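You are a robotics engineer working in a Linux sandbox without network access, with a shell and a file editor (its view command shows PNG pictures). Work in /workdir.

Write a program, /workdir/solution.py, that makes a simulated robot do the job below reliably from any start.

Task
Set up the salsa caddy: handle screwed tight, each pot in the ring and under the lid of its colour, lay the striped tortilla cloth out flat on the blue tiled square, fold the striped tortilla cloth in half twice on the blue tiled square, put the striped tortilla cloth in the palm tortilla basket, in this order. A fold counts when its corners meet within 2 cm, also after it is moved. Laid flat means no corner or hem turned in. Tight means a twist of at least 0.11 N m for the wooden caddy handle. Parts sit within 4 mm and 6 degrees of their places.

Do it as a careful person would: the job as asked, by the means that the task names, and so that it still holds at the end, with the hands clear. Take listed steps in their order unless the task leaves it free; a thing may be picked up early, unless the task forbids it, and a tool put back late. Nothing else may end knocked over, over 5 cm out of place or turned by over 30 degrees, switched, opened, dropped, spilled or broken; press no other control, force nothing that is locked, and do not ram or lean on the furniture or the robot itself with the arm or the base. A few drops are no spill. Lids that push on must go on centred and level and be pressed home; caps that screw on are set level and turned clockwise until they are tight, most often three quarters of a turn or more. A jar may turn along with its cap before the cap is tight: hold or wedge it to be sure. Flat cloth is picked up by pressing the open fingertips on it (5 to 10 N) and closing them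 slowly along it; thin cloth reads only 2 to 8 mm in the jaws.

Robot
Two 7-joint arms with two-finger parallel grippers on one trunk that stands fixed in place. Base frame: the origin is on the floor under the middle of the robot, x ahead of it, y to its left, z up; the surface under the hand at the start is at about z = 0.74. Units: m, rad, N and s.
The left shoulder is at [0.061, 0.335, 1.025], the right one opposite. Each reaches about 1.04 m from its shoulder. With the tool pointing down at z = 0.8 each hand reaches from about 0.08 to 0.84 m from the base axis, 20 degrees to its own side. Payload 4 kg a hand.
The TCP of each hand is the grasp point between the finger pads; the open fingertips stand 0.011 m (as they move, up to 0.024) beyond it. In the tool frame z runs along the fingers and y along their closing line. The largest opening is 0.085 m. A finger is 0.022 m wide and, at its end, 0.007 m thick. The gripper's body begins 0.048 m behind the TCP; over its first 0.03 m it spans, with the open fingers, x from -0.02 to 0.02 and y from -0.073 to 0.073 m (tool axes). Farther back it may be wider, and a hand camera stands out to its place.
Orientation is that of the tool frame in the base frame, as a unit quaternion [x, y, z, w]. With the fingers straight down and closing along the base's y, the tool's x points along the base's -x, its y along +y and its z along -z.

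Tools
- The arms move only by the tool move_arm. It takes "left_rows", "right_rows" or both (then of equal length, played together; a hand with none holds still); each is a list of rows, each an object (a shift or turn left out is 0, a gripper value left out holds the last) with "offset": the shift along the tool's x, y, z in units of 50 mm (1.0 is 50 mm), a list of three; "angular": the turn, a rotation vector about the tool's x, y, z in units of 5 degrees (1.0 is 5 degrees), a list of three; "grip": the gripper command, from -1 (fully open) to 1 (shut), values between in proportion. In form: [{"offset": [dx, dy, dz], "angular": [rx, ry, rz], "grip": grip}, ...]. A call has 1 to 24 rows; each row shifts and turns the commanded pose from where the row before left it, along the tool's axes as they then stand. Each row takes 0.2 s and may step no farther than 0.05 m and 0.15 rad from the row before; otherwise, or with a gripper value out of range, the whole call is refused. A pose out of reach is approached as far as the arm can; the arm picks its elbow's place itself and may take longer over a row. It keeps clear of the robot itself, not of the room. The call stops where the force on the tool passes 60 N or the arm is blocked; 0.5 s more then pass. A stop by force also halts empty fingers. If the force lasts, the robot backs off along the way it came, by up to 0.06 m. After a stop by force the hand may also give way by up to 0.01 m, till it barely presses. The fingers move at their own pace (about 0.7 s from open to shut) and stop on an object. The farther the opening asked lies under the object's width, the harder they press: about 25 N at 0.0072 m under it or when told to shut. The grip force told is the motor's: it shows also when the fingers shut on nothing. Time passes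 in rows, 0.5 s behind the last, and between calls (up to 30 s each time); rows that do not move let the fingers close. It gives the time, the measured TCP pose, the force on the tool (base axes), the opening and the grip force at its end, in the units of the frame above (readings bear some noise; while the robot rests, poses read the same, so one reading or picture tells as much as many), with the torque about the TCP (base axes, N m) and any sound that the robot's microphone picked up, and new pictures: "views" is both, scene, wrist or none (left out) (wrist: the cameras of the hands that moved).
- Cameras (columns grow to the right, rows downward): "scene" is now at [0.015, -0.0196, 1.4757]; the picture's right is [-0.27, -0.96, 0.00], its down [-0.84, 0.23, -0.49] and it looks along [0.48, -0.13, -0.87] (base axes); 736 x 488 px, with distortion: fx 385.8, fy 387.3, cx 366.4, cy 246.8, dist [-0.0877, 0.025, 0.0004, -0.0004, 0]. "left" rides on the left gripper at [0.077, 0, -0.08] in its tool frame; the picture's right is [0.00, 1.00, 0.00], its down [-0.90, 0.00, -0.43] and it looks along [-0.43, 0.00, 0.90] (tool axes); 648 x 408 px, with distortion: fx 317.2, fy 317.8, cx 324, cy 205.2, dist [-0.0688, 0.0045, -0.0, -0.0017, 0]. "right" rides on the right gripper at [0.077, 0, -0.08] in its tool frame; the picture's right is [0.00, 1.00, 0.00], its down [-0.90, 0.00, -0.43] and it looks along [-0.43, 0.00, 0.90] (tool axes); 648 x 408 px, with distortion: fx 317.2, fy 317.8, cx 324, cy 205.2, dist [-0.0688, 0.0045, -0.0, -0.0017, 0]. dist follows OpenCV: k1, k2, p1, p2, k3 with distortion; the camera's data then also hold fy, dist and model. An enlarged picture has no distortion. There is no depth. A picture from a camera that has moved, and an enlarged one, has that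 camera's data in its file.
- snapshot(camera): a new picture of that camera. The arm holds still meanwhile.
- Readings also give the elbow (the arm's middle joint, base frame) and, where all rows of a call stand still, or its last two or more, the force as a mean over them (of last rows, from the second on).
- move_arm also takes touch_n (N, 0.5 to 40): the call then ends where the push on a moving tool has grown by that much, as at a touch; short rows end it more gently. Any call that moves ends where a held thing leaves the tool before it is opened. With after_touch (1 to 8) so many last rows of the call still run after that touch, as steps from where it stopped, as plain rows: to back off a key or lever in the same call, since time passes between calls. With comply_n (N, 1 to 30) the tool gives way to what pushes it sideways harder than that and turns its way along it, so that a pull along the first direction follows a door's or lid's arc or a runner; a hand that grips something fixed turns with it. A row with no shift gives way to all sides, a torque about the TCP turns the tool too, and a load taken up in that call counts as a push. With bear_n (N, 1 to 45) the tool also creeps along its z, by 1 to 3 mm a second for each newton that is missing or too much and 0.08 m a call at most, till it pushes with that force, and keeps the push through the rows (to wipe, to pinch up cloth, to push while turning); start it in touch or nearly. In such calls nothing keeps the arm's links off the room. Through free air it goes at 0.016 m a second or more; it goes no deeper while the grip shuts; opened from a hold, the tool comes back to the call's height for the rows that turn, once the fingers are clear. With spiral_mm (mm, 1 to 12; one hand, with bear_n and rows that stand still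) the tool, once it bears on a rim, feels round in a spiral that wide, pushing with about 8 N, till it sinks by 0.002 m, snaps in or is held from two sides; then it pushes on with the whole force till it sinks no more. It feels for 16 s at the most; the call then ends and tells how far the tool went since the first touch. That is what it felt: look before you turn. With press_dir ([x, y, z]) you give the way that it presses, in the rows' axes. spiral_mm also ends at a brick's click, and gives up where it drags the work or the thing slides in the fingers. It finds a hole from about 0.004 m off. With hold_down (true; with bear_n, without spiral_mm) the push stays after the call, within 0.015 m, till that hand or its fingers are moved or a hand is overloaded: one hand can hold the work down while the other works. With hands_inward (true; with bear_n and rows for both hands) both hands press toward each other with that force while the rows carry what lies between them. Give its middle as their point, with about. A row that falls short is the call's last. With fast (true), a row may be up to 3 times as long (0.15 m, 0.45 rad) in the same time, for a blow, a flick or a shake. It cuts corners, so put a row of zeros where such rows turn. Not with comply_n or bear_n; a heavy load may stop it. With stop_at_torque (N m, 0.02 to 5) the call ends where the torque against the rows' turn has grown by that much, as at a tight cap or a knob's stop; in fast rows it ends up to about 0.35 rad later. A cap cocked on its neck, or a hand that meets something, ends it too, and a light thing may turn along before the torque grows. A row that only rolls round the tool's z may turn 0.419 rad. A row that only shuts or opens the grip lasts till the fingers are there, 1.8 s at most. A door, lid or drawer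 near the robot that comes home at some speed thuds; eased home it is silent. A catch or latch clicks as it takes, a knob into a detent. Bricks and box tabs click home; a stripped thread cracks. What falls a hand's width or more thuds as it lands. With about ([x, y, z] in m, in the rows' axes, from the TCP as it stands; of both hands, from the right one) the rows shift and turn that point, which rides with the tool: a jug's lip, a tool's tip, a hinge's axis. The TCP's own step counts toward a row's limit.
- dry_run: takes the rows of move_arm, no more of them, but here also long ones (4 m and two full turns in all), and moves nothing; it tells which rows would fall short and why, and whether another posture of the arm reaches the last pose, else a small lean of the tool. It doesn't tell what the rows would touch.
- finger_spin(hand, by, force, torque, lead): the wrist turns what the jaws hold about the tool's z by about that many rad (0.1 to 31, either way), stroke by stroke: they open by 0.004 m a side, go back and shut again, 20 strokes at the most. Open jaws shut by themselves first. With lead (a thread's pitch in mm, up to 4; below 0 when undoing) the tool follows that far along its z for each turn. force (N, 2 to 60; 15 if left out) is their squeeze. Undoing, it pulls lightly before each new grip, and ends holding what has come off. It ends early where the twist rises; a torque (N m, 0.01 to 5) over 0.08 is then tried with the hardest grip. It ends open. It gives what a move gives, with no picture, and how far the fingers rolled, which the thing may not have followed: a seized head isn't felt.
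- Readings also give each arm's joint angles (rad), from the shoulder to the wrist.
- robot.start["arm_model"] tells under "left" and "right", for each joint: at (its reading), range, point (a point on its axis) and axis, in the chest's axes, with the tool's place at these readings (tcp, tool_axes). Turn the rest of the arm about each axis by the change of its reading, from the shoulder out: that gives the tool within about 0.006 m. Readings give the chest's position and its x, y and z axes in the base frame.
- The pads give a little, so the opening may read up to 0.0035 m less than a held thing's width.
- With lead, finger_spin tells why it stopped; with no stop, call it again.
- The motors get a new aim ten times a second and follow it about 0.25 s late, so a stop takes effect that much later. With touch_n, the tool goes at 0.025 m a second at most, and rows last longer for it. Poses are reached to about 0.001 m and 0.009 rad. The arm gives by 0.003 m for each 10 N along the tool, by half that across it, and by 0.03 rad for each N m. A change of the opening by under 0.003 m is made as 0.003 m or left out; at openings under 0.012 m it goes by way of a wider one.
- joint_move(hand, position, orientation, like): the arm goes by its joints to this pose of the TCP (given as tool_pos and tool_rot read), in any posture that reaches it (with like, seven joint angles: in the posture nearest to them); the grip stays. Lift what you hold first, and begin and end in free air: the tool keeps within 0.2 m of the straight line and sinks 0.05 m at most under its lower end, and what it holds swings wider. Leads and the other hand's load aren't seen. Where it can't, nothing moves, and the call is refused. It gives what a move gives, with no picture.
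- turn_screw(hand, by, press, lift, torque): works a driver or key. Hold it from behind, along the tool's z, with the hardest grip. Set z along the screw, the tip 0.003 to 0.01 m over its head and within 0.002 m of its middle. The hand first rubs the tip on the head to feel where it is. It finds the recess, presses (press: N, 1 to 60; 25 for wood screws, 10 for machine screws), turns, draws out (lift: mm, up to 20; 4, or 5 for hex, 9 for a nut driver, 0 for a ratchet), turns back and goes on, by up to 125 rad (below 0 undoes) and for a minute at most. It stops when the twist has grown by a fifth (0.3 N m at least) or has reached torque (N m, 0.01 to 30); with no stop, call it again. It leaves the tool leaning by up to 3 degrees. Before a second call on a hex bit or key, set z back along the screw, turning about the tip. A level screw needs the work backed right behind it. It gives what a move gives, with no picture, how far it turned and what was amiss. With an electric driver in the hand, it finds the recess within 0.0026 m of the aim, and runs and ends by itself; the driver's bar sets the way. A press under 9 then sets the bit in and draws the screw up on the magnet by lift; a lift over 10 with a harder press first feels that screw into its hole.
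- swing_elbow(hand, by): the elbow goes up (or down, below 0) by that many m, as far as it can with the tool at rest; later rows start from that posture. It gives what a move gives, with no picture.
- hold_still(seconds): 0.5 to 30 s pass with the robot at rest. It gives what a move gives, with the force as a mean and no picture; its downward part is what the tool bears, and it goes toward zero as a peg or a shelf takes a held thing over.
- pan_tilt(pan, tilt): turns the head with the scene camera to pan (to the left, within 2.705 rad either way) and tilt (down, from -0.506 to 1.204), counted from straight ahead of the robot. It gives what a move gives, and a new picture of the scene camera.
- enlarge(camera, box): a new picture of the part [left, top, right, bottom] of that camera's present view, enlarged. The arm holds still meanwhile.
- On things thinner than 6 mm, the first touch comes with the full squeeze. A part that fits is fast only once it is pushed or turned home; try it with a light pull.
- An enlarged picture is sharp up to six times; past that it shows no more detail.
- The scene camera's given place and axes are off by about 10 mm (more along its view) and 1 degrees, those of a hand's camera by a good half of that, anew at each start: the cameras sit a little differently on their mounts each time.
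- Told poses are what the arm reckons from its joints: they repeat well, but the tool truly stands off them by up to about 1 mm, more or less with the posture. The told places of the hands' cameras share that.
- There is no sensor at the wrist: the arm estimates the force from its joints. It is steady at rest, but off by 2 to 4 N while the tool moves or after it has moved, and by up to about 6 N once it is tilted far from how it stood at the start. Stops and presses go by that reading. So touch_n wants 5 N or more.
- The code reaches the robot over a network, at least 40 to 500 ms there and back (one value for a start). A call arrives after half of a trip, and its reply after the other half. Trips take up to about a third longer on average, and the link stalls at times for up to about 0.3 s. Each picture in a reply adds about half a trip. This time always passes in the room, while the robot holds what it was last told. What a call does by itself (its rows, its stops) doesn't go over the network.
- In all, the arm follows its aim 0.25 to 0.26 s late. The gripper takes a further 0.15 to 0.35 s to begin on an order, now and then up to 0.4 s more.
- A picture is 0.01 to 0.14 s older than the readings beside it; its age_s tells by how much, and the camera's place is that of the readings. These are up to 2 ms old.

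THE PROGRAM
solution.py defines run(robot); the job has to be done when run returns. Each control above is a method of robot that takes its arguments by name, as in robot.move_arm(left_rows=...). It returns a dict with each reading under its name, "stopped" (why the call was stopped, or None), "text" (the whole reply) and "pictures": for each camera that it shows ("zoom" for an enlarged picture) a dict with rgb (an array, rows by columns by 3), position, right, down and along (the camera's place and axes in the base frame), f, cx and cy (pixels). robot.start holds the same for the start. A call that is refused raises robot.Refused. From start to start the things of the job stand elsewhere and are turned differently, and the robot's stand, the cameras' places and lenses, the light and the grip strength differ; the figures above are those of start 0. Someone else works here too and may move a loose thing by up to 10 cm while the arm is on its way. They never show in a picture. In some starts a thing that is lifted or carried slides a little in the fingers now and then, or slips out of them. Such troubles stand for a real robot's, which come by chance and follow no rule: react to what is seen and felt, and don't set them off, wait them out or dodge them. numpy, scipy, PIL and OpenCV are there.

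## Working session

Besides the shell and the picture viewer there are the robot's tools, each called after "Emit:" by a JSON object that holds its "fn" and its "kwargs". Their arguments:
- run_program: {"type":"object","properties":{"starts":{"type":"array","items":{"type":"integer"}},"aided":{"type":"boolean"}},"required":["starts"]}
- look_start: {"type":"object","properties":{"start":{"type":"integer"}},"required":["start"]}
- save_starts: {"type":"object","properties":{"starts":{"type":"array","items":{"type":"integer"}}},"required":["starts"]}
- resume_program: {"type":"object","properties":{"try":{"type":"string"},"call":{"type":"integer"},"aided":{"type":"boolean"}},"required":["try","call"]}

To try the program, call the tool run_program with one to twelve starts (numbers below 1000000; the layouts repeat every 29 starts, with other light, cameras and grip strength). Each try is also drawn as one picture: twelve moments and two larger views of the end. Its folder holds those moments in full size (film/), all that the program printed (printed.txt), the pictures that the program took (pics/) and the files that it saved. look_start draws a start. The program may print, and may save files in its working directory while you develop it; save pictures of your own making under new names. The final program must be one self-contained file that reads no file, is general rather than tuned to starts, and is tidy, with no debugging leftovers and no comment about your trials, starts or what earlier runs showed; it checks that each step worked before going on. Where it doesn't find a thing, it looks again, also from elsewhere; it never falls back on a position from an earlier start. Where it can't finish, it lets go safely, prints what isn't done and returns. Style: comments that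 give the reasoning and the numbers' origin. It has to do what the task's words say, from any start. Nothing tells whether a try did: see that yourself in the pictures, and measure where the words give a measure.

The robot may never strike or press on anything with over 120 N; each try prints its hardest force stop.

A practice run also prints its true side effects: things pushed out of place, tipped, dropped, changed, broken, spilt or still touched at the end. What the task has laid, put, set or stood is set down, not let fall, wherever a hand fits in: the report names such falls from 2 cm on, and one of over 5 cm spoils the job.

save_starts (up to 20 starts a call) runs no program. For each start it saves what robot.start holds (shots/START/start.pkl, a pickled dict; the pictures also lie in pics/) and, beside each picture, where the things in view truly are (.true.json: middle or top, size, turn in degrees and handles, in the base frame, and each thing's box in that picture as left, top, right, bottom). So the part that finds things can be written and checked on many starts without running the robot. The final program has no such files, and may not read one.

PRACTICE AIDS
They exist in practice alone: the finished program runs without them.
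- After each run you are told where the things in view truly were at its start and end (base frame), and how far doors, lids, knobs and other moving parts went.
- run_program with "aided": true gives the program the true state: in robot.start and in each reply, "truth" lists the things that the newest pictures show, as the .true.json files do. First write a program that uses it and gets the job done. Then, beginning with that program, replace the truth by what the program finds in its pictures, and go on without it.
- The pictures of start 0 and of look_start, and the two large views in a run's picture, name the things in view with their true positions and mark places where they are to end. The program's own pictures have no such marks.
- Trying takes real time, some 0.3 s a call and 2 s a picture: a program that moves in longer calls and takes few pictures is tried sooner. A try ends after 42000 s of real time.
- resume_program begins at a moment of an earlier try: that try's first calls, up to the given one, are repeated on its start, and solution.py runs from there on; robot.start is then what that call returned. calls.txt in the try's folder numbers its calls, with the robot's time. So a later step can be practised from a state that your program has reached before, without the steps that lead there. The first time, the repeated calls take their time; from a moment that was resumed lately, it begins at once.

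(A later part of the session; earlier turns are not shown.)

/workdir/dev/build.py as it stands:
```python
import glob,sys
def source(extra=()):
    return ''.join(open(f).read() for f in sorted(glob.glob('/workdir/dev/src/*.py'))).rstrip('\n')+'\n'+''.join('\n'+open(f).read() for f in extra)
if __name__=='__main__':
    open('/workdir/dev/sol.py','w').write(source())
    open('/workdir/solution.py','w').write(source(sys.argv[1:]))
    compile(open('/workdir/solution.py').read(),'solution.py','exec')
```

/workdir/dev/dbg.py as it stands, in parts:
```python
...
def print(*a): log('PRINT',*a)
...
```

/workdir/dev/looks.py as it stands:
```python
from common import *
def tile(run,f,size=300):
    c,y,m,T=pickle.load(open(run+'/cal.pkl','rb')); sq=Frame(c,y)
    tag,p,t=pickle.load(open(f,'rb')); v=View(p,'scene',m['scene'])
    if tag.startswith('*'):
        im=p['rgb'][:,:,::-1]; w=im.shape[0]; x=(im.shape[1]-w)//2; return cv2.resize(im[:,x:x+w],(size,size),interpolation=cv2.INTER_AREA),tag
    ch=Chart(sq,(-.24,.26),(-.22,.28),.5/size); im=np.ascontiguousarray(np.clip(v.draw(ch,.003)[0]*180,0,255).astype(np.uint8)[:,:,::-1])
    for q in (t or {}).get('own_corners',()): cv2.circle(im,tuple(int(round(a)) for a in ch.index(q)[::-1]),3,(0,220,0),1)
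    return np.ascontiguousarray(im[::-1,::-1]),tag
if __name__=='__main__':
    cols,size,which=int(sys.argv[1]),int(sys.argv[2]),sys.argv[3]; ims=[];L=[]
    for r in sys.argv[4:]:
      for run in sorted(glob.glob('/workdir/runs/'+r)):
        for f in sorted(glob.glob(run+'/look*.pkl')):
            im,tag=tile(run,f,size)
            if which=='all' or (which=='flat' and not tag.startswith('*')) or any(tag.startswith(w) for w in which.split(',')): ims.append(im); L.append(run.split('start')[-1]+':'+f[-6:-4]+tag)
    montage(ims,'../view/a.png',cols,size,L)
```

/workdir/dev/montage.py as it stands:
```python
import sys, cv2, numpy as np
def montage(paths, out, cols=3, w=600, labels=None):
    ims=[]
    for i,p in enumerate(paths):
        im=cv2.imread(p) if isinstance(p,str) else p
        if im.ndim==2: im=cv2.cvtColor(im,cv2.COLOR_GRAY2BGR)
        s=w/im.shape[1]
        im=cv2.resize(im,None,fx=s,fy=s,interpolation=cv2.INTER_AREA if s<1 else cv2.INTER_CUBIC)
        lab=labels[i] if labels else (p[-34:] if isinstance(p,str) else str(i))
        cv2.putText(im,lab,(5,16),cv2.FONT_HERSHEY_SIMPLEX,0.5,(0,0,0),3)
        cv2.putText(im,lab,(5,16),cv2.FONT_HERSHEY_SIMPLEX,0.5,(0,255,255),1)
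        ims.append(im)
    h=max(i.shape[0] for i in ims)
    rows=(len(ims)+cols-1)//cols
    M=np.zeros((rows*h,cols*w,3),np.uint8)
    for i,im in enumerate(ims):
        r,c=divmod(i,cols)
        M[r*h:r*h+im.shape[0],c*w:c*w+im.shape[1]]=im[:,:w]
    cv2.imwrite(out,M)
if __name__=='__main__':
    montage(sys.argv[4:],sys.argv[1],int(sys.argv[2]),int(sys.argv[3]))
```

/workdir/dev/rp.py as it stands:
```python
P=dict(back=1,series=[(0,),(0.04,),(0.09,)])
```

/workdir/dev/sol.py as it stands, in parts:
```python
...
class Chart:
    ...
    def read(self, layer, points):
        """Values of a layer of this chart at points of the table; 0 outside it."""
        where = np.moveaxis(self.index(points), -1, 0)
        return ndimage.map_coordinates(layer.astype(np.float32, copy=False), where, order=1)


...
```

```bash
cd /workdir/dev; cat pb.py ps.py | head -70; timeout 100 python3 pb.py '123*'
```

```text
import sys,glob,re,numpy as np
gap=lambda c:np.linalg.norm(c[:,None,:2]-c[:,:2],axis=2).max()
for g in sys.argv[1:]:
  for run in sorted(glob.glob('/workdir/runs/'+g)):
    prev=None;pin=None
    try: L=open(run+'/out.txt').read().split('\n')
    except: continue
    for l in L:
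        if l.startswith(('NOTE lifted')): pin=[round(x*1e3,1) for x in eval(re.search(r'\[.*?\]',l).group(0))]
        if l.startswith('NOTE pinch'): pp=l[11:]
        if l.startswith('NOTE basket'): b=l.split()[3:]
        if l.startswith('NOTE look'):
            m=re.search(r'([\d.]+) (\[\[.*\]\])',l)
            if not m: continue
            c=np.array(eval(m.group(2)))
            if prev is not None and prev[:,1].mean()<200 and c[:,1].mean()>220 and gap(prev)<45 and c[:,0].mean()<40:
                o=np.argsort(prev[:,2]); f=lambda c:' '.join('(%d,%d,%d)'%(*(p[:2]-c[o[0],:2]),p[2]) for p in c[o])
                print(run[14:],'look',l.split()[2],'%3d -> %3d'%(gap(prev),gap(c)),pin,pp,'\n     ',ps,f(prev),'->',f(c))
            prev=c; ps=re.search(r'sides.*?blunt \[.*?\]',l); ps=re.sub(r'[. ]+',' ',ps.group(0)) if ps else ''
import sys,glob,re,numpy as np
for g in sys.argv[1:]:
  for run in sorted(glob.glob('/workdir/runs/'+g)):
    single=False;ln=0
    for l in open(run+'/out.txt'):
        if l.startswith('NOTE look'):
            m=re.search(r'([\d.]+) (\[\[.*\]\])',l)
            if m: c=np.array(eval(m.group(2))); o=np.argsort(c[:,2],kind='stable')
        if l.startswith('NOTE pair'): ln=l.split(']')[0].split()[-1]
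        if l.startswith('NOTE pinch'): single=',' not in l; pp=l[11:].strip(); k=0
        if l.startswith('PEEK') and single:
            p=np.array(eval(l[5:])); k+=1
            if k==1: print('\n',run[14:].replace('_start',':'),ln,pp,(p-c)[o].tolist(),end=' ')
            else: print('hang',p[o,2],end='')
123_start246 look 14  12 ->  16 [2.9] [0.0029] [23.0] 
      sides [151 154 147 140 ] blunt [7 5 6 3 ] (0,0,1) (-6,-1,2) (-6,2,3) (6,-2,4) -> (0,0,6) (-3,-1,6) (-3,-3,10) (11,-10,9)
123_start246 look 34  14 ->  20 [4.0] [0.0044] [3.6] 
      sides [151 150 151 142 ] blunt [1 7 6 4 ] (0,0,1) (4,3,1) (13,-1,4) (-1,2,5) -> (0,0,6) (8,14,6) (10,-6,12) (-2,0,12)
123_start248 look 14  27 ->  37 [2.7] [0.0041] [3.1] 
      sides [159 168 145 140 ] blunt [ 1 20 4 0 ] (0,0,1) (-1,2,5) (22,14,10) (1,-4,13) -> (0,0,6) (3,0,10) (26,11,11) (3,-19,19)
123_start248 look 31  34 -> 199 [2.0] [0.002] [20.7] 
      sides [161 151 144 140 ] blunt [4 7 4 2 ] (0,0,1) (29,2,3) (-5,-5,3) (-4,-4,4) -> (0,0,6) (32,-4,7) (37,-196,6) (-57,-87,8)
123_start249 look 15   9 ->  38 [3.5] [0.004] [9.1] 
      sides [151 150 147 142 ] blunt [ 1 4 5 10 ] (0,0,1) (4,6,1) (-2,3,2) (7,0,3) -> (0,0,7) (18,11,6) (-12,-13,8) (7,-16,9)
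123_start249 look 30  10 ->   7 [4.5] [0.0045] [7.7] 
      sides [153 149 149 142 ] blunt [5 3 5 2 ] (0,0,1) (-10,1,1) (-8,-6,2) (-6,-6,8) -> (0,0,6) (-2,7,7) (-1,4,8) (-2,1,14)
123_start256 look 12  10 ->  16 [2.3] [0.0023] [26.9] 
      sides [147 152 150 144 ] blunt [2 4 3 4 ] (0,0,1) (2,1,1) (8,6,3) (-2,5,3) -> (0,0,6) (0,1,6) (14,9,8) (-2,4,8)
123_start256 look 22   9 ->  12 [4.0] [0.004] [6.7] 
      sides [153 150 153 145 ] blunt [2 3 4 4 ] (0,0,1) (-7,1,1) (-6,-7,2) (-5,-5,7) -> (0,0,6) (-6,-1,6) (-3,-7,6) (-6,-11,12)
123_start277 look 9  10 ->   9 [2.8] [0.0028] [38.6] 
      sides [153 150 153 144 ] blunt [2 4 5 4 ] (0,0,1) (7,-3,1) (1,-10,1) (1,-4,2) -> (0,0,7) (4,-1,6) (2,-9,6) (-1,-9,8)
123_start277 look 23  30 -> 213 [1.6] [0.0016] [38.9] 
      sides [157 159 145 141 ] blunt [ 4 12 4 3 ] (0,0,1) (-23,-9,1) (-28,-5,1) (-29,-9,5) -> (0,0,7) (-28,4,8) (4,-207,1) (-73,-97,1)
123_start278 look 9  19 ->  10 [2.9] [0.0048] [3.1] 
      sides [155 156 142 138 ] blunt [5 7 8 3 ] (0,0,1) (-14,-13,1) (-11,-3,2) (1,-6,3) -> (0,0,6) (-9,-6,7) (-5,3,7) (-4,3,8)
123_start278 look 27  27 -> 182 [1.6] [0.0016] [31.2] 
      sides [155 152 139 139 ] blunt [8 7 6 4 ] (0,0,1) (14,-20,5) (-3,-4,6) (-10,-7,7) -> (0,0,10) (38,-13,7) (13,-182,17) (-69,-71,-5)
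123_start285 look 11  17 ->  28 [2.8] [0.0028] [6.1] 
      sides [157 150 144 145 ] blunt [12 6 5 4 ] (0,0,1) (-15,-8,2) (-12,-8,2) (0,-15,9) -> (0,0,6) (-4,-9,8) (-1,-2,7) (22,-18,14)
123_start285 look 26  11 ->  11 [2.8] [0.0028] [32.7] 
      sides [152 148 151 145 ] blunt [5 3 3 4 ] (0,0,1) (0,3,4) (3,-8,12) (0,-6,18) -> (0,0,6) (-2,2,9) (3,-8,18) (-2,-6,22)
123_start285 look 36  20 ->   9 [4.3] [0.0048] [4.5] 
      sides [154 154 149 143 ] blunt [6 7 3 3 ] (0,0,1) (-13,-4,4) (-16,-13,9) (-17,-12,14) -> (0,0,6) (-7,-2,7) (-6,-7,14) (-7,-7,19)
123_start304 look 10   5 ->   8 [4.3] [0.0043] [5.4] 
      sides [147 154 152 143 ] blunt [2 5 6 2 ] (0,0,1) (0,-2,2) (1,3,4) (1,2,6) -> (0,0,6) (0,2,6) (1,8,9) (2,6,10)
123_start304 look 33  15 ->  18 [2.5] [0.0025] [43.1] 
      sides [150 154 149 145 ] blunt [2 9 5 3 ] (0,0,1) (-7,-9,8) (-9,-12,10) (-9,-8,10) -> (0,0,6) (-9,-7,12) (-13,-13,14) (-12,-5,14)
123_start306 look 9  14 ->  13 [3.5] [0.0035] [11.5] 
      sides [150 149 148 142 ] blunt [6 5 6 3 ] (0,0,1) (11,4,1) (-1,-4,1) (2,0,2) -> (0,0,6) (8,4,6) (-2,-5,7) (1,-2,8)
123_start314 look 11   9 ->   8 [2.4] [0.0049] [7.8] 
      sides [152 151 154 142 ] blunt [2 5 5 4 ] (0,0,1) (-7,2,2) (-7,-1,3) (-9,2,6) -> (0,0,6) (-4,-2,6) (-5,-7,9) (-4,-1,12)
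123_start314 look 22   5 ->   3 [3.5] [0.0035] [12.0] 
      sides [152 150 152 148 ] blunt [3 4 2 7 ] (0,0,1) (2,-2,1) (-2,2,5) (-3,-2,6) -> (0,0,6) (1,0,6) (-2,-1,10) (0,-1,11)
```

```bash
cd /workdir/dev; timeout 100 python3 ps.py '123*' | cut -c1-200
```

```text
 123:246 0.075 [0.0029] [23.0] [[-9, -5, 0], [-9, -5, 0], [-9, -5, 0], [-9, -5, 0]] hang [63 62 64 78]
 123:246 0.06 [0.0044] [3.6] [[-3, -3, 0], [-2, -4, 0], [-3, -3, 1], [-3, -4, 0]] hang [70 62 75 60]
 123:248 0.075 [0.0041] [3.1] [[3, 6, 0], [3, 7, -1], [4, 6, -1], [2, 7, -1]] hang [52 57 84 63]
 123:248 0.105 [0.002] [20.7] [[-11, 1, 0], [-10, 2, 0], [-11, 2, 1], [-11, 2, 0]] hang [56 90  1  1]
 123:249 0.06 [0.004] [9.1] [[-9, -8, 0], [-9, -8, 1], [-9, -9, 1], [0, -8, 1]] hang [64 54 47 67]
 123:249 0.06 [0.0045] [7.7] [[4, 8, 0], [3, 7, 0], [3, 9, 0], [3, 8, 0]] hang [61 66 66 70]
 123:256 0.06 [0.0023] [26.9] [[0, 1, 0], [-1, 0, 0], [-1, 1, 0], [-1, 1, 0]] hang [63 63 61 76]
 123:256 0.06 [0.004] [6.7] [[-1, 3, 0], [-1, 3, 0], [-2, 2, 0], [-2, 2, 0]] hang [65 59 61 63]
 123:275 0.105 [0.0016] [28.6] [[-9, 2, 0], [-8, 2, 0], [-8, 1, -1], [-9, 2, 0]] hang [ 36 -51   1  41]
 123:275 0.06 [0.0043] [8.5] [[-3, 2, 0], [-4, 1, 0], [-3, 1, 0], [-4, 1, 0]] hang [43 38 34 35]
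 123:277 0.06 [0.0028] [38.6] [[-6, 1, 0], [-6, 1, 0], [-5, 1, 0], [-5, 1, 0]] hang [60 66 61 61]
 123:277 0.105 [0.0016] [38.9] [[-5, 5, 0], [-10, 6, 0], [-9, 7, 0], [-9, 6, 1]] hang [ 79  49   1 -18]
 123:278 0.075 [0.0048] [3.1] [[-8, 0, 0], [-8, -1, 0], [-8, 0, 0], [-8, -1, 1]] hang [64 59 58 68]
 123:278 0.105 [0.0016] [31.2] [[-14, 0, 0], [-12, 2, 0], [-14, 0, 0], [-15, -1, 0]] hang [53 95  8  0]
 123:285 0.075 [0.0028] [6.1] [[-7, -5, 0], [-7, -5, 0], [-6, -5, 0], [4, -5, -1]] hang [54 51 52 80]
 123:285 0.06 [0.0041] [11.7] [[-5, 1, 0], [-5, 0, 0], [-5, 1, 1], [-5, 1, 0]] hang [36 35 42 43]
 123:285 0.06 [0.0028] [32.7] [[-4, 2, 0], [-5, 2, 0], [-6, 1, 0], [-5, 2, 0]] hang [66 63 69 69]
 123:285 0.06 [0.0048] [4.5] [[-4, 0, 0], [-4, 1, -1], [-4, 0, 0], [-3, -1, 0]] hang [69 59 62 68]
 123:304 0.06 [0.0043] [5.4] [[-4, 2, 0], [-4, 2, 0], [-4, 2, 0], [-4, 2, 0]] hang [63 64 67 69]
 123:304 0.06 [0.0025] [43.1] [[-4, 1, 0], [-4, 1, 0], [-4, 1, 0], [-4, 1, -1]] hang [76 69 65 66]
 123:306 0.06 [0.0035] [11.5] [[-4, 1, 0], [-4, 2, 0], [-5, 1, 0], [-5, 2, 0]] hang [58 70 59 68]
 123:306 0.06 [0.0024] [3.8] [[-2, 4, 0], [1, 1, -1], [1, 1, 1], [-2, 3, -1]] hang [  1  49  74 -41]
 123:307 0.06 [0.0032] [35.1] [[4, 14, 0], [4, 14, 1], [3, 16, 0], [24, 27, -7]] hang [22 21 20 73]
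 123:314 0.06 [0.0049] [7.8] [[-9, 0, 0], [-9, 0, 0], [-9, -1, 0], [-8, 0, 0]] hang [64 52 54 60]
 123:314 0.06 [0.0035] [12.0] [[-3, 2, 0], [-2, 2, 0], [-2, 1, -1], [-3, 2, 0]] hang [59 64 58 65]
 123:314 0.06 [0.0032] [7.5] [[0, 4, 0], [6, 5, 1], [0, 4, 0], [2, 4, 0]] hang [26 63 29 25]
```

```bash
cd /workdir/dev; cat > g2.py <<'E'
import sys,glob,re,numpy as np
gap=lambda c:np.linalg.norm(c[:,None,:2]-c[:,:2],axis=2).max()
for g in sys.argv[1:]:
  for run in sorted(glob.glob('/workdir/runs/'+g)):
    on=False
    for l in open(run+'/out.txt'):
        if l.startswith('NOTE act fold_first'): on=True; print('\n'+run[-3:],end=' ')
        if not on: continue
        if l.startswith('PRINT') or 'GOOD' in l: on=False; print('GOOD' if 'GOOD' in l else 'BAD',end='')
        if l.startswith(('NOTE pinch','NOTE tug','NOTE lifted')): print(l[5]+'/'.join('%.1f'%(x*1e3) for x in eval(re.search(r'\[.*?\]',l).group(0))),end=' ')
        if l.startswith('NOTE look'):
            m=re.search(r'([\d.]+) (\[\[.*\]\])',l)
            if not m: continue
            c=np.array(eval(m.group(2))); d=np.sort(np.linalg.norm(c[:,None,:2]-c[:,:2],axis=2),axis=1)
            print('[%s:%s]'%(l.split()[2],'h%d'%d[:,1].max() if float(m.group(1))>.4 else '%d'%gap(c)),end=' ')
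E
timeout 100 python3 g2.py '123*'
```

```text
246 [10:h8] p2.1/3.2 [11:h7] p3.2/3.6 t2.9/3.6 l2.9/3.2 [12:6] p2.1 [13:12] p2.9 l2.9 [14:16] BAD
246 [31:h5] p2.5/2.1 t2.1/2.1 [32:h16] p7.2/3.2 t3.2/2.9 l3.2/2.9 [33:14] p4.4 l4.0 [34:20] BAD
248 [11:h4] p3.1/4.8 t3.1/3.7 l3.1/3.7 [12:5] p6.1 [13:27] p4.1 l2.7 [14:37] BAD
248 [25:h4] p4.8/2.4 t2.0/2.7 [26:h7] p8.5/2.7 t4.4/2.7 l4.4/2.7 [27:15] p8.2 [28:24] p2.0 [29:29] p2.0 [30:34] p2.0 l2.0 [31:199] BAD
249 [12:h7] p2.4/2.4 t1.9/2.4 [13:h16] p2.9/1.9 t2.9/1.9 l2.9/1.9 [14:9] p4.0 l3.5 [15:38] BAD
249 [28:h2] p2.4/3.2 t2.4/2.9 l2.4/2.9 [29:10] p4.5 l4.5 [30:7] GOOD
256 [10:h7] p2.6/3.6 t2.6/3.6 l2.6/3.6 [11:10] p2.3 l2.3 [12:16] BAD
256 [19:h7] p5.9/3.3 t2.0/3.3 [20:h7] p5.0/3.6 t3.3/3.3 l3.3/3.3 [21:9] p4.0 l4.0 [22:12] GOOD
256 [34:h5] p2.0/3.6 [35:h7] p3.3/3.6 t2.6/3.3 GOOD
275 [8:h20] BAD
275 [13:h7] p2.3/2.9 t2.0/2.3 [14:h5] p2.0/4.9 [15:h10] p3.2/2.3 t2.3/2.3 l2.3/2.3 [16:32] p2.0 [17:31] p1.6 [18:31] p1.6 [19:31] p1.6 l1.6 [20:177] BAD
275 [27:h2] p2.3/3.2 t2.0/2.9 [28:h8] p2.0/3.6 [29:h7] p6.8/3.2 t2.3/3.6 l2.3/3.6 [30:37] p4.3 l4.0 [31:27] BAD
275 [38:h9] p3.2/2.9 t3.2/2.3 l3.2/2.3 [39:45] GOOD
277 [7:h5] p4.0/2.4 t3.6/2.4 l3.6/2.4 [8:10] p2.8 l2.8 [9:9] GOOD
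277 [18:h3] p2.8/4.0 t2.8/4.0 l2.8/3.6 [19:6] p0.0 [20:6] p1.6 [21:20] p1.6 [22:30] p1.6 l1.6 [23:213] BAD
277 [41:h7] p2.4/2.8 t2.4/2.8 l2.4/2.8 GOOD
278 [6:h5] p3.2/3.2 t2.9/3.2 l2.9/3.2 [7:17] p1.9 [8:19] p4.8 l2.9 [9:10] GOOD
278 [22:h25] p2.4/3.6 t2.4/3.2 l2.4/3.2 [23:19] p0.0 [24:30] p1.6 [25:26] p1.9 [26:27] p1.6 l1.6 [27:182] BAD
285 [7:h13] p2.0/2.0 [8:h11] p2.8/2.4 t2.8/2.4 l2.8/2.4 [9:13] p0.0 [10:17] p2.8 l2.8 [11:28] BAD
285 [23:h6] p2.8/2.4 t2.8/2.4 l2.8/2.4 [24:18] p4.1 l3.6 [25:11] p2.8 l2.8 [26:11] GOOD
285 [34:h7] p2.8/3.2 t2.8/2.8 l2.8/2.8 [35:20] p4.8 l4.3 [36:9] GOOD
304 [8:h3] p3.2/2.5 t3.2/2.5 l3.2/2.5 [9:5] p4.3 l4.3 [10:8] GOOD
304 [30:h5] p2.9/2.9 t2.2/2.9 [31:h5] p3.6/3.6 t3.2/3.2 l3.2/3.2 [32:15] p2.5 l2.5 [33:18] GOOD
306 [7:h4] p2.7/2.4 t2.7/2.4 l2.7/2.4 [8:14] p3.5 l3.5 [9:13] GOOD
306 [24:h14] p1.9/2.7 [25:h16] p8.1/3.2 t7.3/2.7 l7.6/2.7 [26:82] p2.4 l2.4 [27:206] BAD
307 [8:h5] p3.2/2.9 t2.0/2.9 [9:h3] p7.2/3.6 t2.9/3.2 l2.3/3.2 [10:19] p3.2 l2.0 [11:78] BAD
314 [9:h8] p3.5/2.8 t3.2/2.8 l3.2/2.8 [10:9] p4.9 l2.4 [11:8] GOOD
314 [20:h3] p2.8/3.2 t2.4/2.8 l2.4/2.8 [21:5] p3.5 l3.5 [22:3] GOOD
314 [29:h2] p2.4/2.8 t2.1/2.8 [30:h3] p2.8/2.8 t2.4/2.8 l2.4/2.4 [31:24] p3.2 l2.8 [32:50] BAD
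```

```bash
cd /workdir/dev; cat lq.py; timeout 200 python3 lq.py 6 300 123:246:12,13 123:248:12,13,27,28 123:277:19,20,21 123:278:7,8,23,24 123:285:9,10 123:304:9 123:314:21 123:249:14
```

```text
"""lq.py COLS SIZE run:start:look ... : close crops round the cloth"""
from looks import *
cols,size=int(sys.argv[1]),int(sys.argv[2]); ims=[];L=[]
for a in sys.argv[3:]:
    R,s,ks=a.split(':'); run=glob.glob(f'/workdir/runs/{R}_start{s}')[0]
    c,y,m,T=pickle.load(open(run+'/cal.pkl','rb')); sq=Frame(c,y)
    for k in ks.split(','):
        if not os.path.exists(f'{run}/look{int(k):02d}.pkl'): continue
        tag,p,t=pickle.load(open(f'{run}/look{int(k):02d}.pkl','rb'))
        cam='left' if tag=='*' else 'scene'
        r=.105 if t['lies_open']<.32 else .19
        v=View(p,cam,m[cam]); ch=Chart(Frame(t['centre'],y),(-r,r),(-r,r),2*r/size)
        im=np.ascontiguousarray(np.clip(v.draw(ch,.008 if tag=='*' else .004)[0]*170,0,255).astype(np.uint8)[:size,:size,::-1][::-1,::-1])
        px=lambda q:tuple(size-1-int(round(a)) for a in ch.index(q)[::-1])
        for i,q in enumerate(t['own_corners']):
            col=(255,0,0); cv2.circle(im,px(q),2,col,1)
        ims.append(im); L.append(f"{R}:{s}:{k}")
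montage(ims,'../view/a.png',cols,size,L)
```

View /workdir/view/a.png

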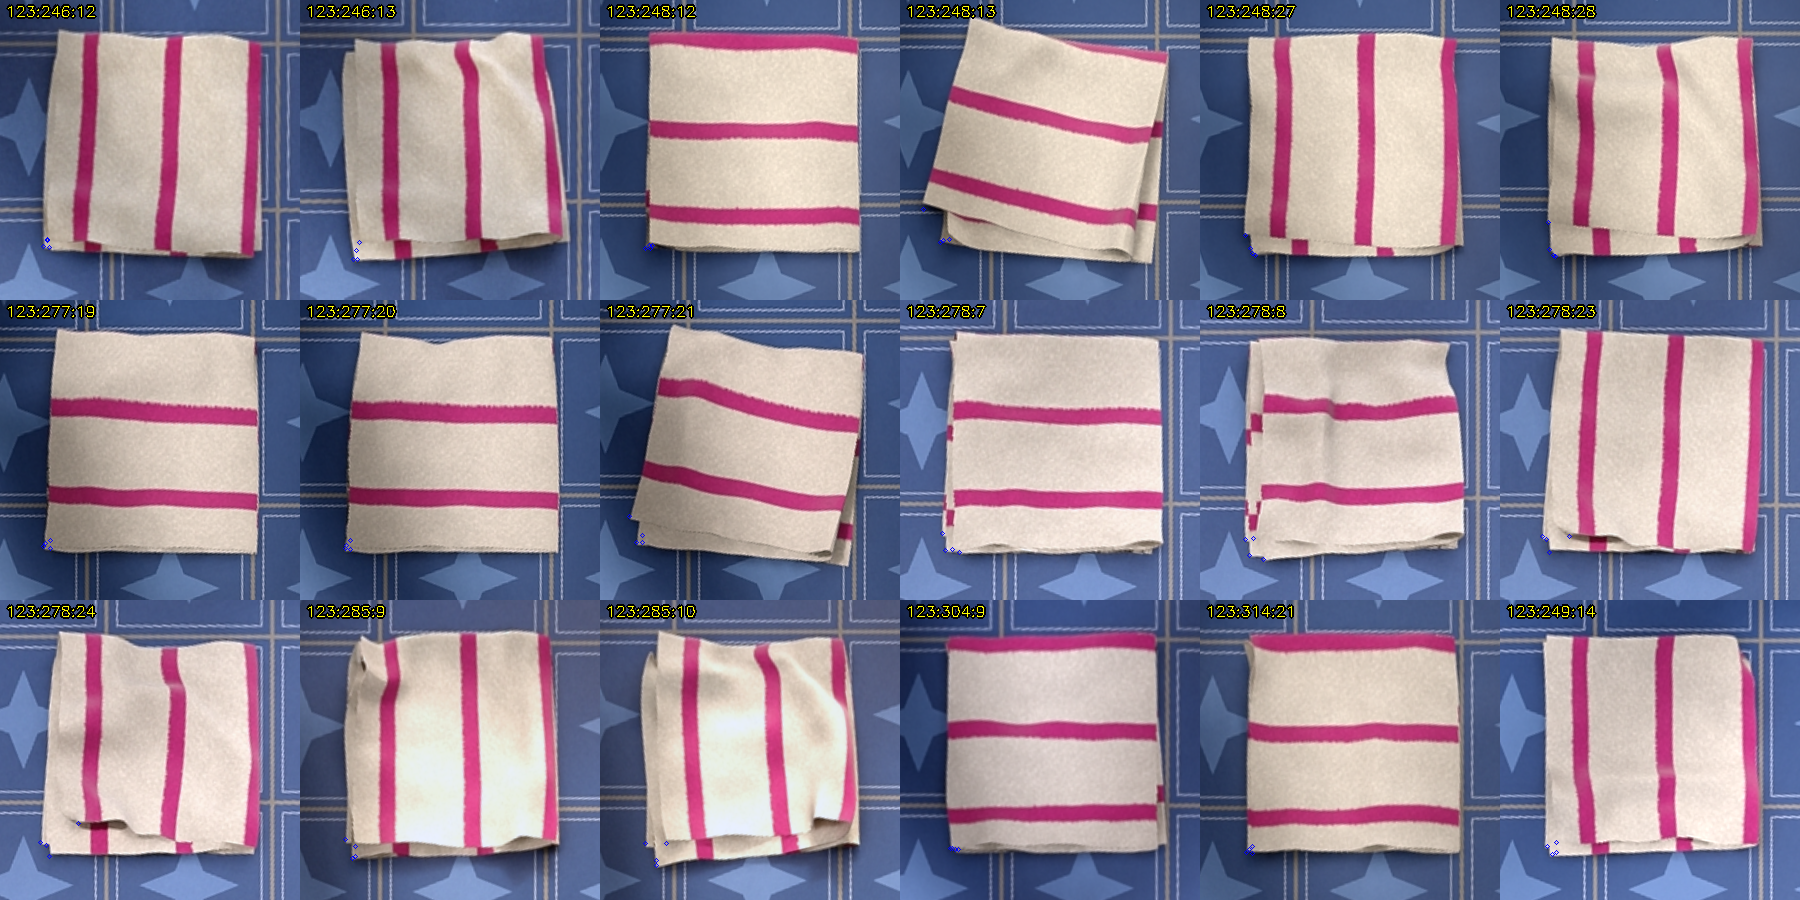

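```bash
cd /workdir/dev; timeout 100 python3 pb.py '08*' '09*' '10*' '11*' '120*' | grep look | awk '{print}' | cut -c1-90 | column -c 200; grep -B8 -A4 "NOTE pinch \[0.0\] " /workdir/runs/123_start277/out.txt | cut -c1-170 | head -16
```

```text
NOTE basket 0.1926 [0.3926 0.3922] 0.0698
NOTE pair [ 0.52    0.0897 -0.0262  0.141   0.004   0.06  ] () 0.0985
  #328 move_arm t=743.1 real=2372  l[24] p=[0.521, 0.0902, 0.7773] F=[-1.8, 0.0, -0.3] Mz=0.18 o=0.0448 g=0.0 q7=0.843 e=[0.3759, 0.26, 1.2931]  
  #329 move_arm t=743.9 real=2375  l[1] p=[0.5212, 0.0898, 0.7677] F=[-1.7, -0.7, 0.2] Mz=0.08 o=0.0448 g=0.0 q7=0.838 e=[0.3799, 0.258, 1.288]  
  #330 move_arm t=745.2 real=2380 {'bear_n': 7.5} l[4] p=[0.5222, 0.09, 0.7629] F=[0.0, 0.5, 7.4] Mz=0.04 o=0.0452 g=0.4 q7=0.836 e=[0.3821, 0.2571, 1.286]  
  #331 move_arm t=746.6 real=2390 {'bear_n': 7.5} l[4] p=[0.5222, 0.09, 0.7629] F=[0.0, 0.5, 7.6] Mz=0.04 o=0.0452 g=0.9 q7=0.836 e=[0.3821, 0.2571, 1.286]  
  #332 move_arm t=748.8 real=2405 {'bear_n': 7.5} l[8] p=[0.5068, 0.0895, 0.7661] F=[3.7, -0.8, 9.3] Mz=0.06 o=0.0132 g=2.4 q7=0.822 e=[0.3748, 0.258, 1.2951]  
  #333 move_arm t=751.7 real=2424  l[8] p=[0.4992, 0.0906, 0.7663] F=[-0.9, -0.6, 0.7] Mz=0.01 o=0.0 g=31.3 q7=0.815 e=[0.373, 0.257, 1.2973]  
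NOTE pinch [0.0] [31.3]
  #334 move_arm t=753.7 real=2431  l[7] p=[0.5216, 0.0903, 0.7764] F=[0.7, -1.3, -0.7] Mz=0.02 o=0.0304 g=0.0 q7=0.855 e=[0.378, 0.262, 1.2922]  
  #335 move_arm t=754.5 real=2431  l[1] p=[0.5218, 0.0898, 0.7896] F=[-1.0, -0.2, -0.3] Mz=0.15 o=0.0304 g=0.1 q7=0.853 e=[0.3709, 0.2629, 1.3001]  
  #336 move_arm t=756.6 real=2433  l[7] p=[0.5215, 0.089, 0.9234] F=[-0.7, -1.2, -1.0] Mz=0.07 o=0.0404 g=0.0 q7=0.904 e=[0.323, 0.2809, 1.35]  
  #337 move_arm t=757.5 real=2433  l[2] p=[0.521, 0.09, 0.9632] F=[-0.6, -0.4, -1.1] Mz=0.09 o=0.0404 g=0.1 q7=0.927 e=[0.3079, 0.2861, 1.3622]  bash: column: command not found
```

```bash
cd /workdir/dev; cat mk.sh r0.py r3.py; ls r*.py
```

```text
#!/bin/bash
cd /workdir/dev; echo "P=dict($1)" > rp.py; python3 build.py dbg.py r0.py ${R:-r1.py} rp.py
CALS=[([0.4648036711796062, 0.08048392493279398], -0.0010225242409893092, {'scene': [-0.001906970984276569, -0.0033635648907065253, 0.005465933715456269, 0.008905206443643747, -0.0008093770921435666, -0.017342951416736634, -4.992268520870157e-05, -3.4098733907017526e-05, 2.7651975717484497e-05], 'left': [-0.0014259557601442843, -0.0016505806411072916, 0.002358543187730253, -0.0039451376241229925, -0.0032901390038072133, -0.014956271858800722, -2.7224425979897707e-05, -0.00010305114379369792, 0.00010500055001985164], 'right': [0.0028325919419081684, 0.002696269155640038, 0.000410088536890483, 0.0012400385898486202, -0.005120704658912121, -0.005019589648074382, 7.715696532140252e-05, 0.0001371950679736853, -6.755280631020886e-05]}, [0.585, -0.22]), ([0.4146588928613961, 0.030445779362523], 0.0007660050812391388, {'scene': [-0.005980289246319347, 0.00819171145813922, -0.008160136144971636, -0.007839271300279567, -0.00685829278732374, 0.0017817538521043177, 0.00011770557423978882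, -4.140108413720146e-05, -2.78350065767355e-05], 'left': [0.0007204338962554565, 0.005393568947904113, -0.005780928548064711, -0.005231580255731234, 0.0010970796716394966, -0.013024341016283488, -0.000321281256889265, 0.00038334996716587344, -0.00016286452325597458], 'right': [-0.003527265272647649, 0.0012086741679739202, -0.006068034424443618, -0.0017801652486748335, -0.0004135519199078447, -0.006229140898946319, 0.00020285561791916684, -0.00034143978890260163, -0.00015673069121056226]}, [0.559, -0.22])]
def resumed(robot):
    rig=Rig(robot); rig.head=rig.call('snapshot',camera='scene')['pictures']['scene']
    c,y,m,b=min(CALS,key=lambda e:dist(e[3],TRUTH['stone caddy base']['centre']))
    square=Frame(c,y); rig.mounts={k:np.array(v) for k,v in m.items()}
    keep('cal',(square.centre,square.yaw,rig.mounts,TRUTH))
    return rig,square
PEEK=True
class Enough(Exception): pass
def trial(self,sheet,lean,bite=.026,opening=.044):
    start=station(*sheet.corners[[0,3]]); ahead=toward(start[2]); start[:2]+=(opening/2-bite)*ahead; start[5]=lean
    hand=LeftHand(self.rig,self.blocks,start); hand.come_down(opening)
    hand.pinch(rest=0.013,pinned=np.append(-ahead,0)); peek(self.rig)
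    with contextlib.suppress(Slipped): hand.glide([altered(start,height=0.012)],0.04,(0.006,0.03))
    hand.leave()
def run(robot):
    rig,sq=resumed(robot); log('P',P)
    try:
        c=ClothJob(rig,sq,np.array(TRUTH['stone caddy base']['centre'][:2]))
        sheet=c.look(); c.look_at_basket(); note_sheet(c,sheet)
        _tug=Carrier.tug
        def tug(self,least):
            Carrier.tug=_tug; return _tug(self,1)
        if P.get('back'): Carrier.tug=tug
        sheet=c.work_on_square(c.fold_second,sheet)
        for a in P['series']:
            trial(c,sheet,*a); sheet=c.look(); note_sheet(c,sheet)
    except Exception: log(_tb.format_exc())
r0.py
r1.py
r2.py
r3.py
res.py
resumed.py
riv.py
rp.py
rs.py
rt.py
ru.py
rv.py
rz.py
```

```bash
cd /workdir/dev; timeout 100 python3 pb.py '08*' '09*' '10*' '11*' '120*' | grep look | sed 's/_start/:/; s/ look//; s/  */ /g' | paste - - - | cut -c1-200; cat > pz.py <<'E'
import sys,glob,re
for g in sys.argv[1:]:
  for run in sorted(glob.glob('/workdir/runs/'+g)):
    L=open(run+'/out.txt').read().split('\n')
    for i,l in enumerate(L):
        if l.startswith('NOTE pair'): ln=l.split(']')[0].split()[-1]
        if l.startswith('NOTE pinch') and ',' not in l:
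            f=lambda s:(eval(re.search(r'p=(\[.*?\])',s).group(1)),eval(re.search(r'F=(\[.*?\])',s).group(1)),float(re.search(r' o=(\S+)',s).group(1)),float(re.search(r' g=(\S+)',s).group(1)))
            a,b,c=map(f,L[i-3:i])
            print(run[-3:],ln,'z0 %.1f'%((a[0][2]-.74)*1e3),'dz %.1f %.1f'%((b[0][2]-a[0][2])*1e3,(c[0][2]-a[0][2])*1e3),'F',a[1],b[1],'o%.1f g%.1f'%(b[2]*1e3,b[3]),l[11:])
E
python3 pz.py '123*' | grep ' 0.06 ' | sort -t'[' -k4
```

```text
085:130 4 17 -> 73 [2.0, 2.4] [0.002, 0.0024] [24.7, 44.7] 	091:130 4 22 -> 39 [6.5, 8.2] [0.0082, 0.0085] [38.9, 23.4] 	092:130 5 7 -> 9 [2.7, 2.4] [0.0027, 0.0082] [44.3, 21.2] 
093:186 9 10 -> 28 [3.2, 3.8] [0.0032, 0.0045] [7.9, 10.5] 	093:193 11 5 -> 9 [3.6, 1.9] [0.0041, 0.0036] [8.6, 6.7] 	093:194 14 18 -> 44 [2.9, 1.9] [0.0029, 0.0019] [18.6, 15.7] 
093:197 10 8 -> 23 [2.9, 2.9] [0.0048, 0.0029] [5.6, 19.2] 	103:130 5 10 -> 72 [2.0, 3.1] [0.0024, 0.0031] [13.2, 19.7] 	104:199 9 10 -> 23 [3.2, 3.2] [0.004, 0.0044] [7.5, 5.8] 
104:200 17 10 -> 32 [3.2, 3.2] [0.0035, 0.0032] [40.6, 9.5] 	104:202 9 7 -> 50 [3.2, 2.8] [0.0037, 0.0028] [26.7, 26.6] 	104:205 16 11 -> 48 [2.0, 3.7] [0.0037, 0.0041] [2.9, 2.9] 
104:217 15 9 -> 43 [2.0, 3.5] [0.0053, 0.004] [4.4, 5.3] 	104:219 16 7 -> 62 [1.7, 2.3] [0.008, 0.0027] [17.0, 30.7] 	104:219 27 15 -> 24 [3.6, 2.7] [0.0036, 0.0063] [4.7, 7.2] 
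105:209 24 4 -> 19 [3.2, 3.5] [0.0035, 0.004] [7.3, 8.3] 	105:210 17 7 -> 7 [2.3, 3.2] [0.004, 0.0036] [28.7, 11.8] 	105:214 11 7 -> 4 [3.1, 2.4] [0.0031, 0.0024] [36.8, 36.6] 
105:230 14 15 -> 100 [2.0, 3.6] [0.0024, 0.004] [5.7, 6.6] 	110:130 2 10 -> 21 [2.4, 2.0] [0.0041, 0.002] [6.6, 44.8] 	112:130 2 10 -> 17 [2.4] [0.0024] [45.1] 
113:130 2 10 -> 44 [2.4] [0.0024] [44.8] 	114:130 2 10 -> 6 [2.4] [0.0024] [44.9] 	115:130 2 10 -> 41 [2.4] [0.0075] [45.2] 
118:130 3 4 -> 3 [2.4] [0.0024] [45.0] 	120:215 43 12 -> 8 [4.0] [0.004] [4.0] 	120:216 27 18 -> 21 [2.8] [0.0032] [5.0] 
120:221 10 8 -> 5 [4.0] [0.0045] [6.6] 	120:221 30 14 -> 12 [4.0] [0.004] [5.4] 	120:222 38 31 -> 8 [3.6] [0.0036] [10.0] 
120:223 40 8 -> 11 [2.7] [0.0027] [41.1] 	120:224 15 10 -> 17 [2.4] [0.0024] [38.9] 	120:225 63 11 -> 19 [2.4] [0.0024] [36.9] 
120:226 17 5 -> 2 [2.0] [0.0029] [25.6] 	120:226 39 7 -> 4 [4.1] [0.0041] [6.1] 	Traceback (most recent call last):
  File "/workdir/dev/pz.py", line 10, in <module>
    print(run[-3:],ln,'z0 %.1f'%((a[0][2]-.74)*1e3),'dz %.1f %.1f'%((b[0][2]-a[0][2])*1e3,(c[0][2]-a[0][2])*1e3),'F',a[1],b[1],'o%.1f g%.1f'%(b[2]*1e3,b[3]),l[11:])
                   ^^
NameError: name 'ln' is not defined. Did you mean: 'l'?
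```

```bash
cd /workdir/dev; sed -i "s/    L=open/    ln='-'; L=open/; s/l\[11:\])$/l[11:]); ln='-'/" pz.py; python3 pz.py '123*' | grep ' 0.06 ' | sort -t'[' -k4; cat pp.py; timeout 200 python3 pp.py '123*'
```

```text
278 0.06 z0 22.8 dz 3.0 4.6 F [-1.1, 0.1, 7.2] [1.6, -1.8, 7.3] o14.4 g4.3 [0.0019] [31.0]
246 0.06 z0 22.8 dz 3.2 5.0 F [-0.2, -0.3, 6.9] [1.1, -1.7, 7.4] o12.3 g3.8 [0.0021] [22.4]
256 0.06 z0 22.8 dz 2.9 3.5 F [-1.2, 1.0, 7.1] [3.1, -0.2, 6.7] o12.5 g1.5 [0.0023] [26.9]
306 0.06 z0 22.4 dz 3.3 3.2 F [-0.7, 1.5, 8.1] [3.3, 2.7, 8.8] o11.9 g0.8 [0.0024] [3.8]
304 0.06 z0 23.2 dz 2.5 4.3 F [0.2, 0.3, 7.1] [1.9, 0.5, 6.9] o11.9 g0.9 [0.0025] [43.1]
285 0.06 z0 22.8 dz 2.8 3.8 F [0.7, 2.2, 6.5] [2.4, 0.8, 6.3] o11.2 g0.7 [0.0028] [32.7]
277 0.06 z0 23.1 dz 2.6 3.0 F [0.5, 0.9, 7.8] [3.2, -1.1, 7.4] o12.4 g0.6 [0.0028] [38.6]
275 0.06 z0 22.0 dz 2.9 3.1 F [-0.8, 1.1, 8.5] [3.2, -1.1, 7.8] o11.2 g0.2 [0.002] [29.2]
307 0.06 z0 22.8 dz 3.2 8.9 F [-0.6, 2.0, 7.5] [1.9, -0.8, 7.0] o14.4 g6.7 [0.0032] [35.1]
314 0.06 z0 23.6 dz 2.6 4.4 F [1.1, 0.9, 7.5] [4.9, 0.6, 6.9] o11.9 g3.8 [0.0032] [7.5]
306 0.06 z0 22.7 dz 2.9 3.6 F [-1.4, 2.7, 7.0] [2.5, 1.6, 5.1] o11.1 g0.3 [0.0035] [11.5]
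314 0.06 z0 23.1 dz 2.8 3.2 F [0.1, 0.9, 8.3] [4.8, 0.5, 7.3] o11.2 g0.4 [0.0035] [12.0]
285 0.06 z0 22.7 dz 2.8 3.4 F [-0.3, 1.9, 8.2] [3.5, 0.3, 7.7] o11.2 g1.6 [0.0041] [11.7]
304 0.06 z0 23.1 dz 2.6 4.6 F [-2.2, 3.0, 8.1] [1.0, -1.2, 8.0] o12.2 g0.0 [0.0043] [5.4]
275 0.06 z0 22.3 dz 2.6 3.5 F [-0.8, 0.5, 8.0] [3.0, 0.5, 6.2] o11.2 g2.0 [0.0043] [8.5]
246 0.06 z0 22.8 dz 3.1 4.6 F [-0.7, -1.0, 7.6] [1.7, -1.6, 7.1] o12.7 g2.9 [0.0044] [3.6]
249 0.06 z0 22.5 dz 3.3 3.6 F [-0.4, 3.0, 7.6] [2.5, 0.2, 8.5] o12.8 g3.0 [0.0045] [7.7]
285 0.06 z0 23.0 dz 2.7 3.3 F [-0.7, -0.1, 8.3] [1.5, -0.8, 6.1] o12.7 g0.8 [0.0048] [4.5]
314 0.06 z0 23.4 dz 3.2 5.9 F [0.0, -0.1, 7.8] [4.2, -1.2, 8.0] o13.3 g5.5 [0.0049] [7.8]
256 0.06 z0 23.0 dz 2.8 3.0 F [-1.6, 0.8, 7.6] [2.6, -0.7, 6.2] o12.5 g0.1 [0.004] [6.7]
249 0.06 z0 22.7 dz 3.2 5.6 F [-0.6, 3.3, 7.6] [1.9, -0.5, 8.5] o12.8 g4.4 [0.004] [9.1]
248 0.06 z0 22.9 dz 3.2 4.7 F [-0.6, 3.1, 6.9] [0.7, 0.2, 7.6] o15.3 g5.5 [0.0061] [4.4]
248 0.06 z0 23.0 dz 3.1 4.9 F [-1.0, 2.8, 7.1] [2.1, 1.3, 8.0] o15.3 g5.7 [0.0082] [8.0]
285 0.06 z0 22.7 dz 2.9 3.9 F [-0.7, 1.5, 8.2] [0.7, 0.7, 7.0] o12.5 g4.6 [0.0] [21.0]
278 0.06 z0 22.9 dz 2.9 3.7 F [-2.9, 1.3, 6.6] [1.1, -0.4, 6.9] o14.4 g7.3 [0.0] [25.0]
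277 0.06 z0 22.9 dz 3.2 3.4 F [0.0, 0.5, 7.6] [3.7, -0.8, 9.3] o13.2 g2.4 [0.0] [31.3]
import sys,glob,cv2
from montage import montage
ims=[];L=[]
for g in sys.argv[1:]:
  for run in sorted(glob.glob('/workdir/runs/'+g)):
    T=open(run+'/out.txt').read().split('\n')
    S=[i for i,l in enumerate(T) if 'snapshot left' in l]; P=sorted(glob.glob(run+'/pics/*_left.png'),key=lambda p:int(p.split('/')[-1].split('_')[0]))[-len(S):]
    for i,p in zip(S,P):
        if T[i-1].startswith('NOTE pinch') and ',' not in T[i-1]:
            ims.append(cv2.resize(cv2.imread(p)[40:400,200:560],(300,300))); L.append(run[-3:]+T[i-1][10:])
montage(ims,'../view/a.png',5,300,L)
```

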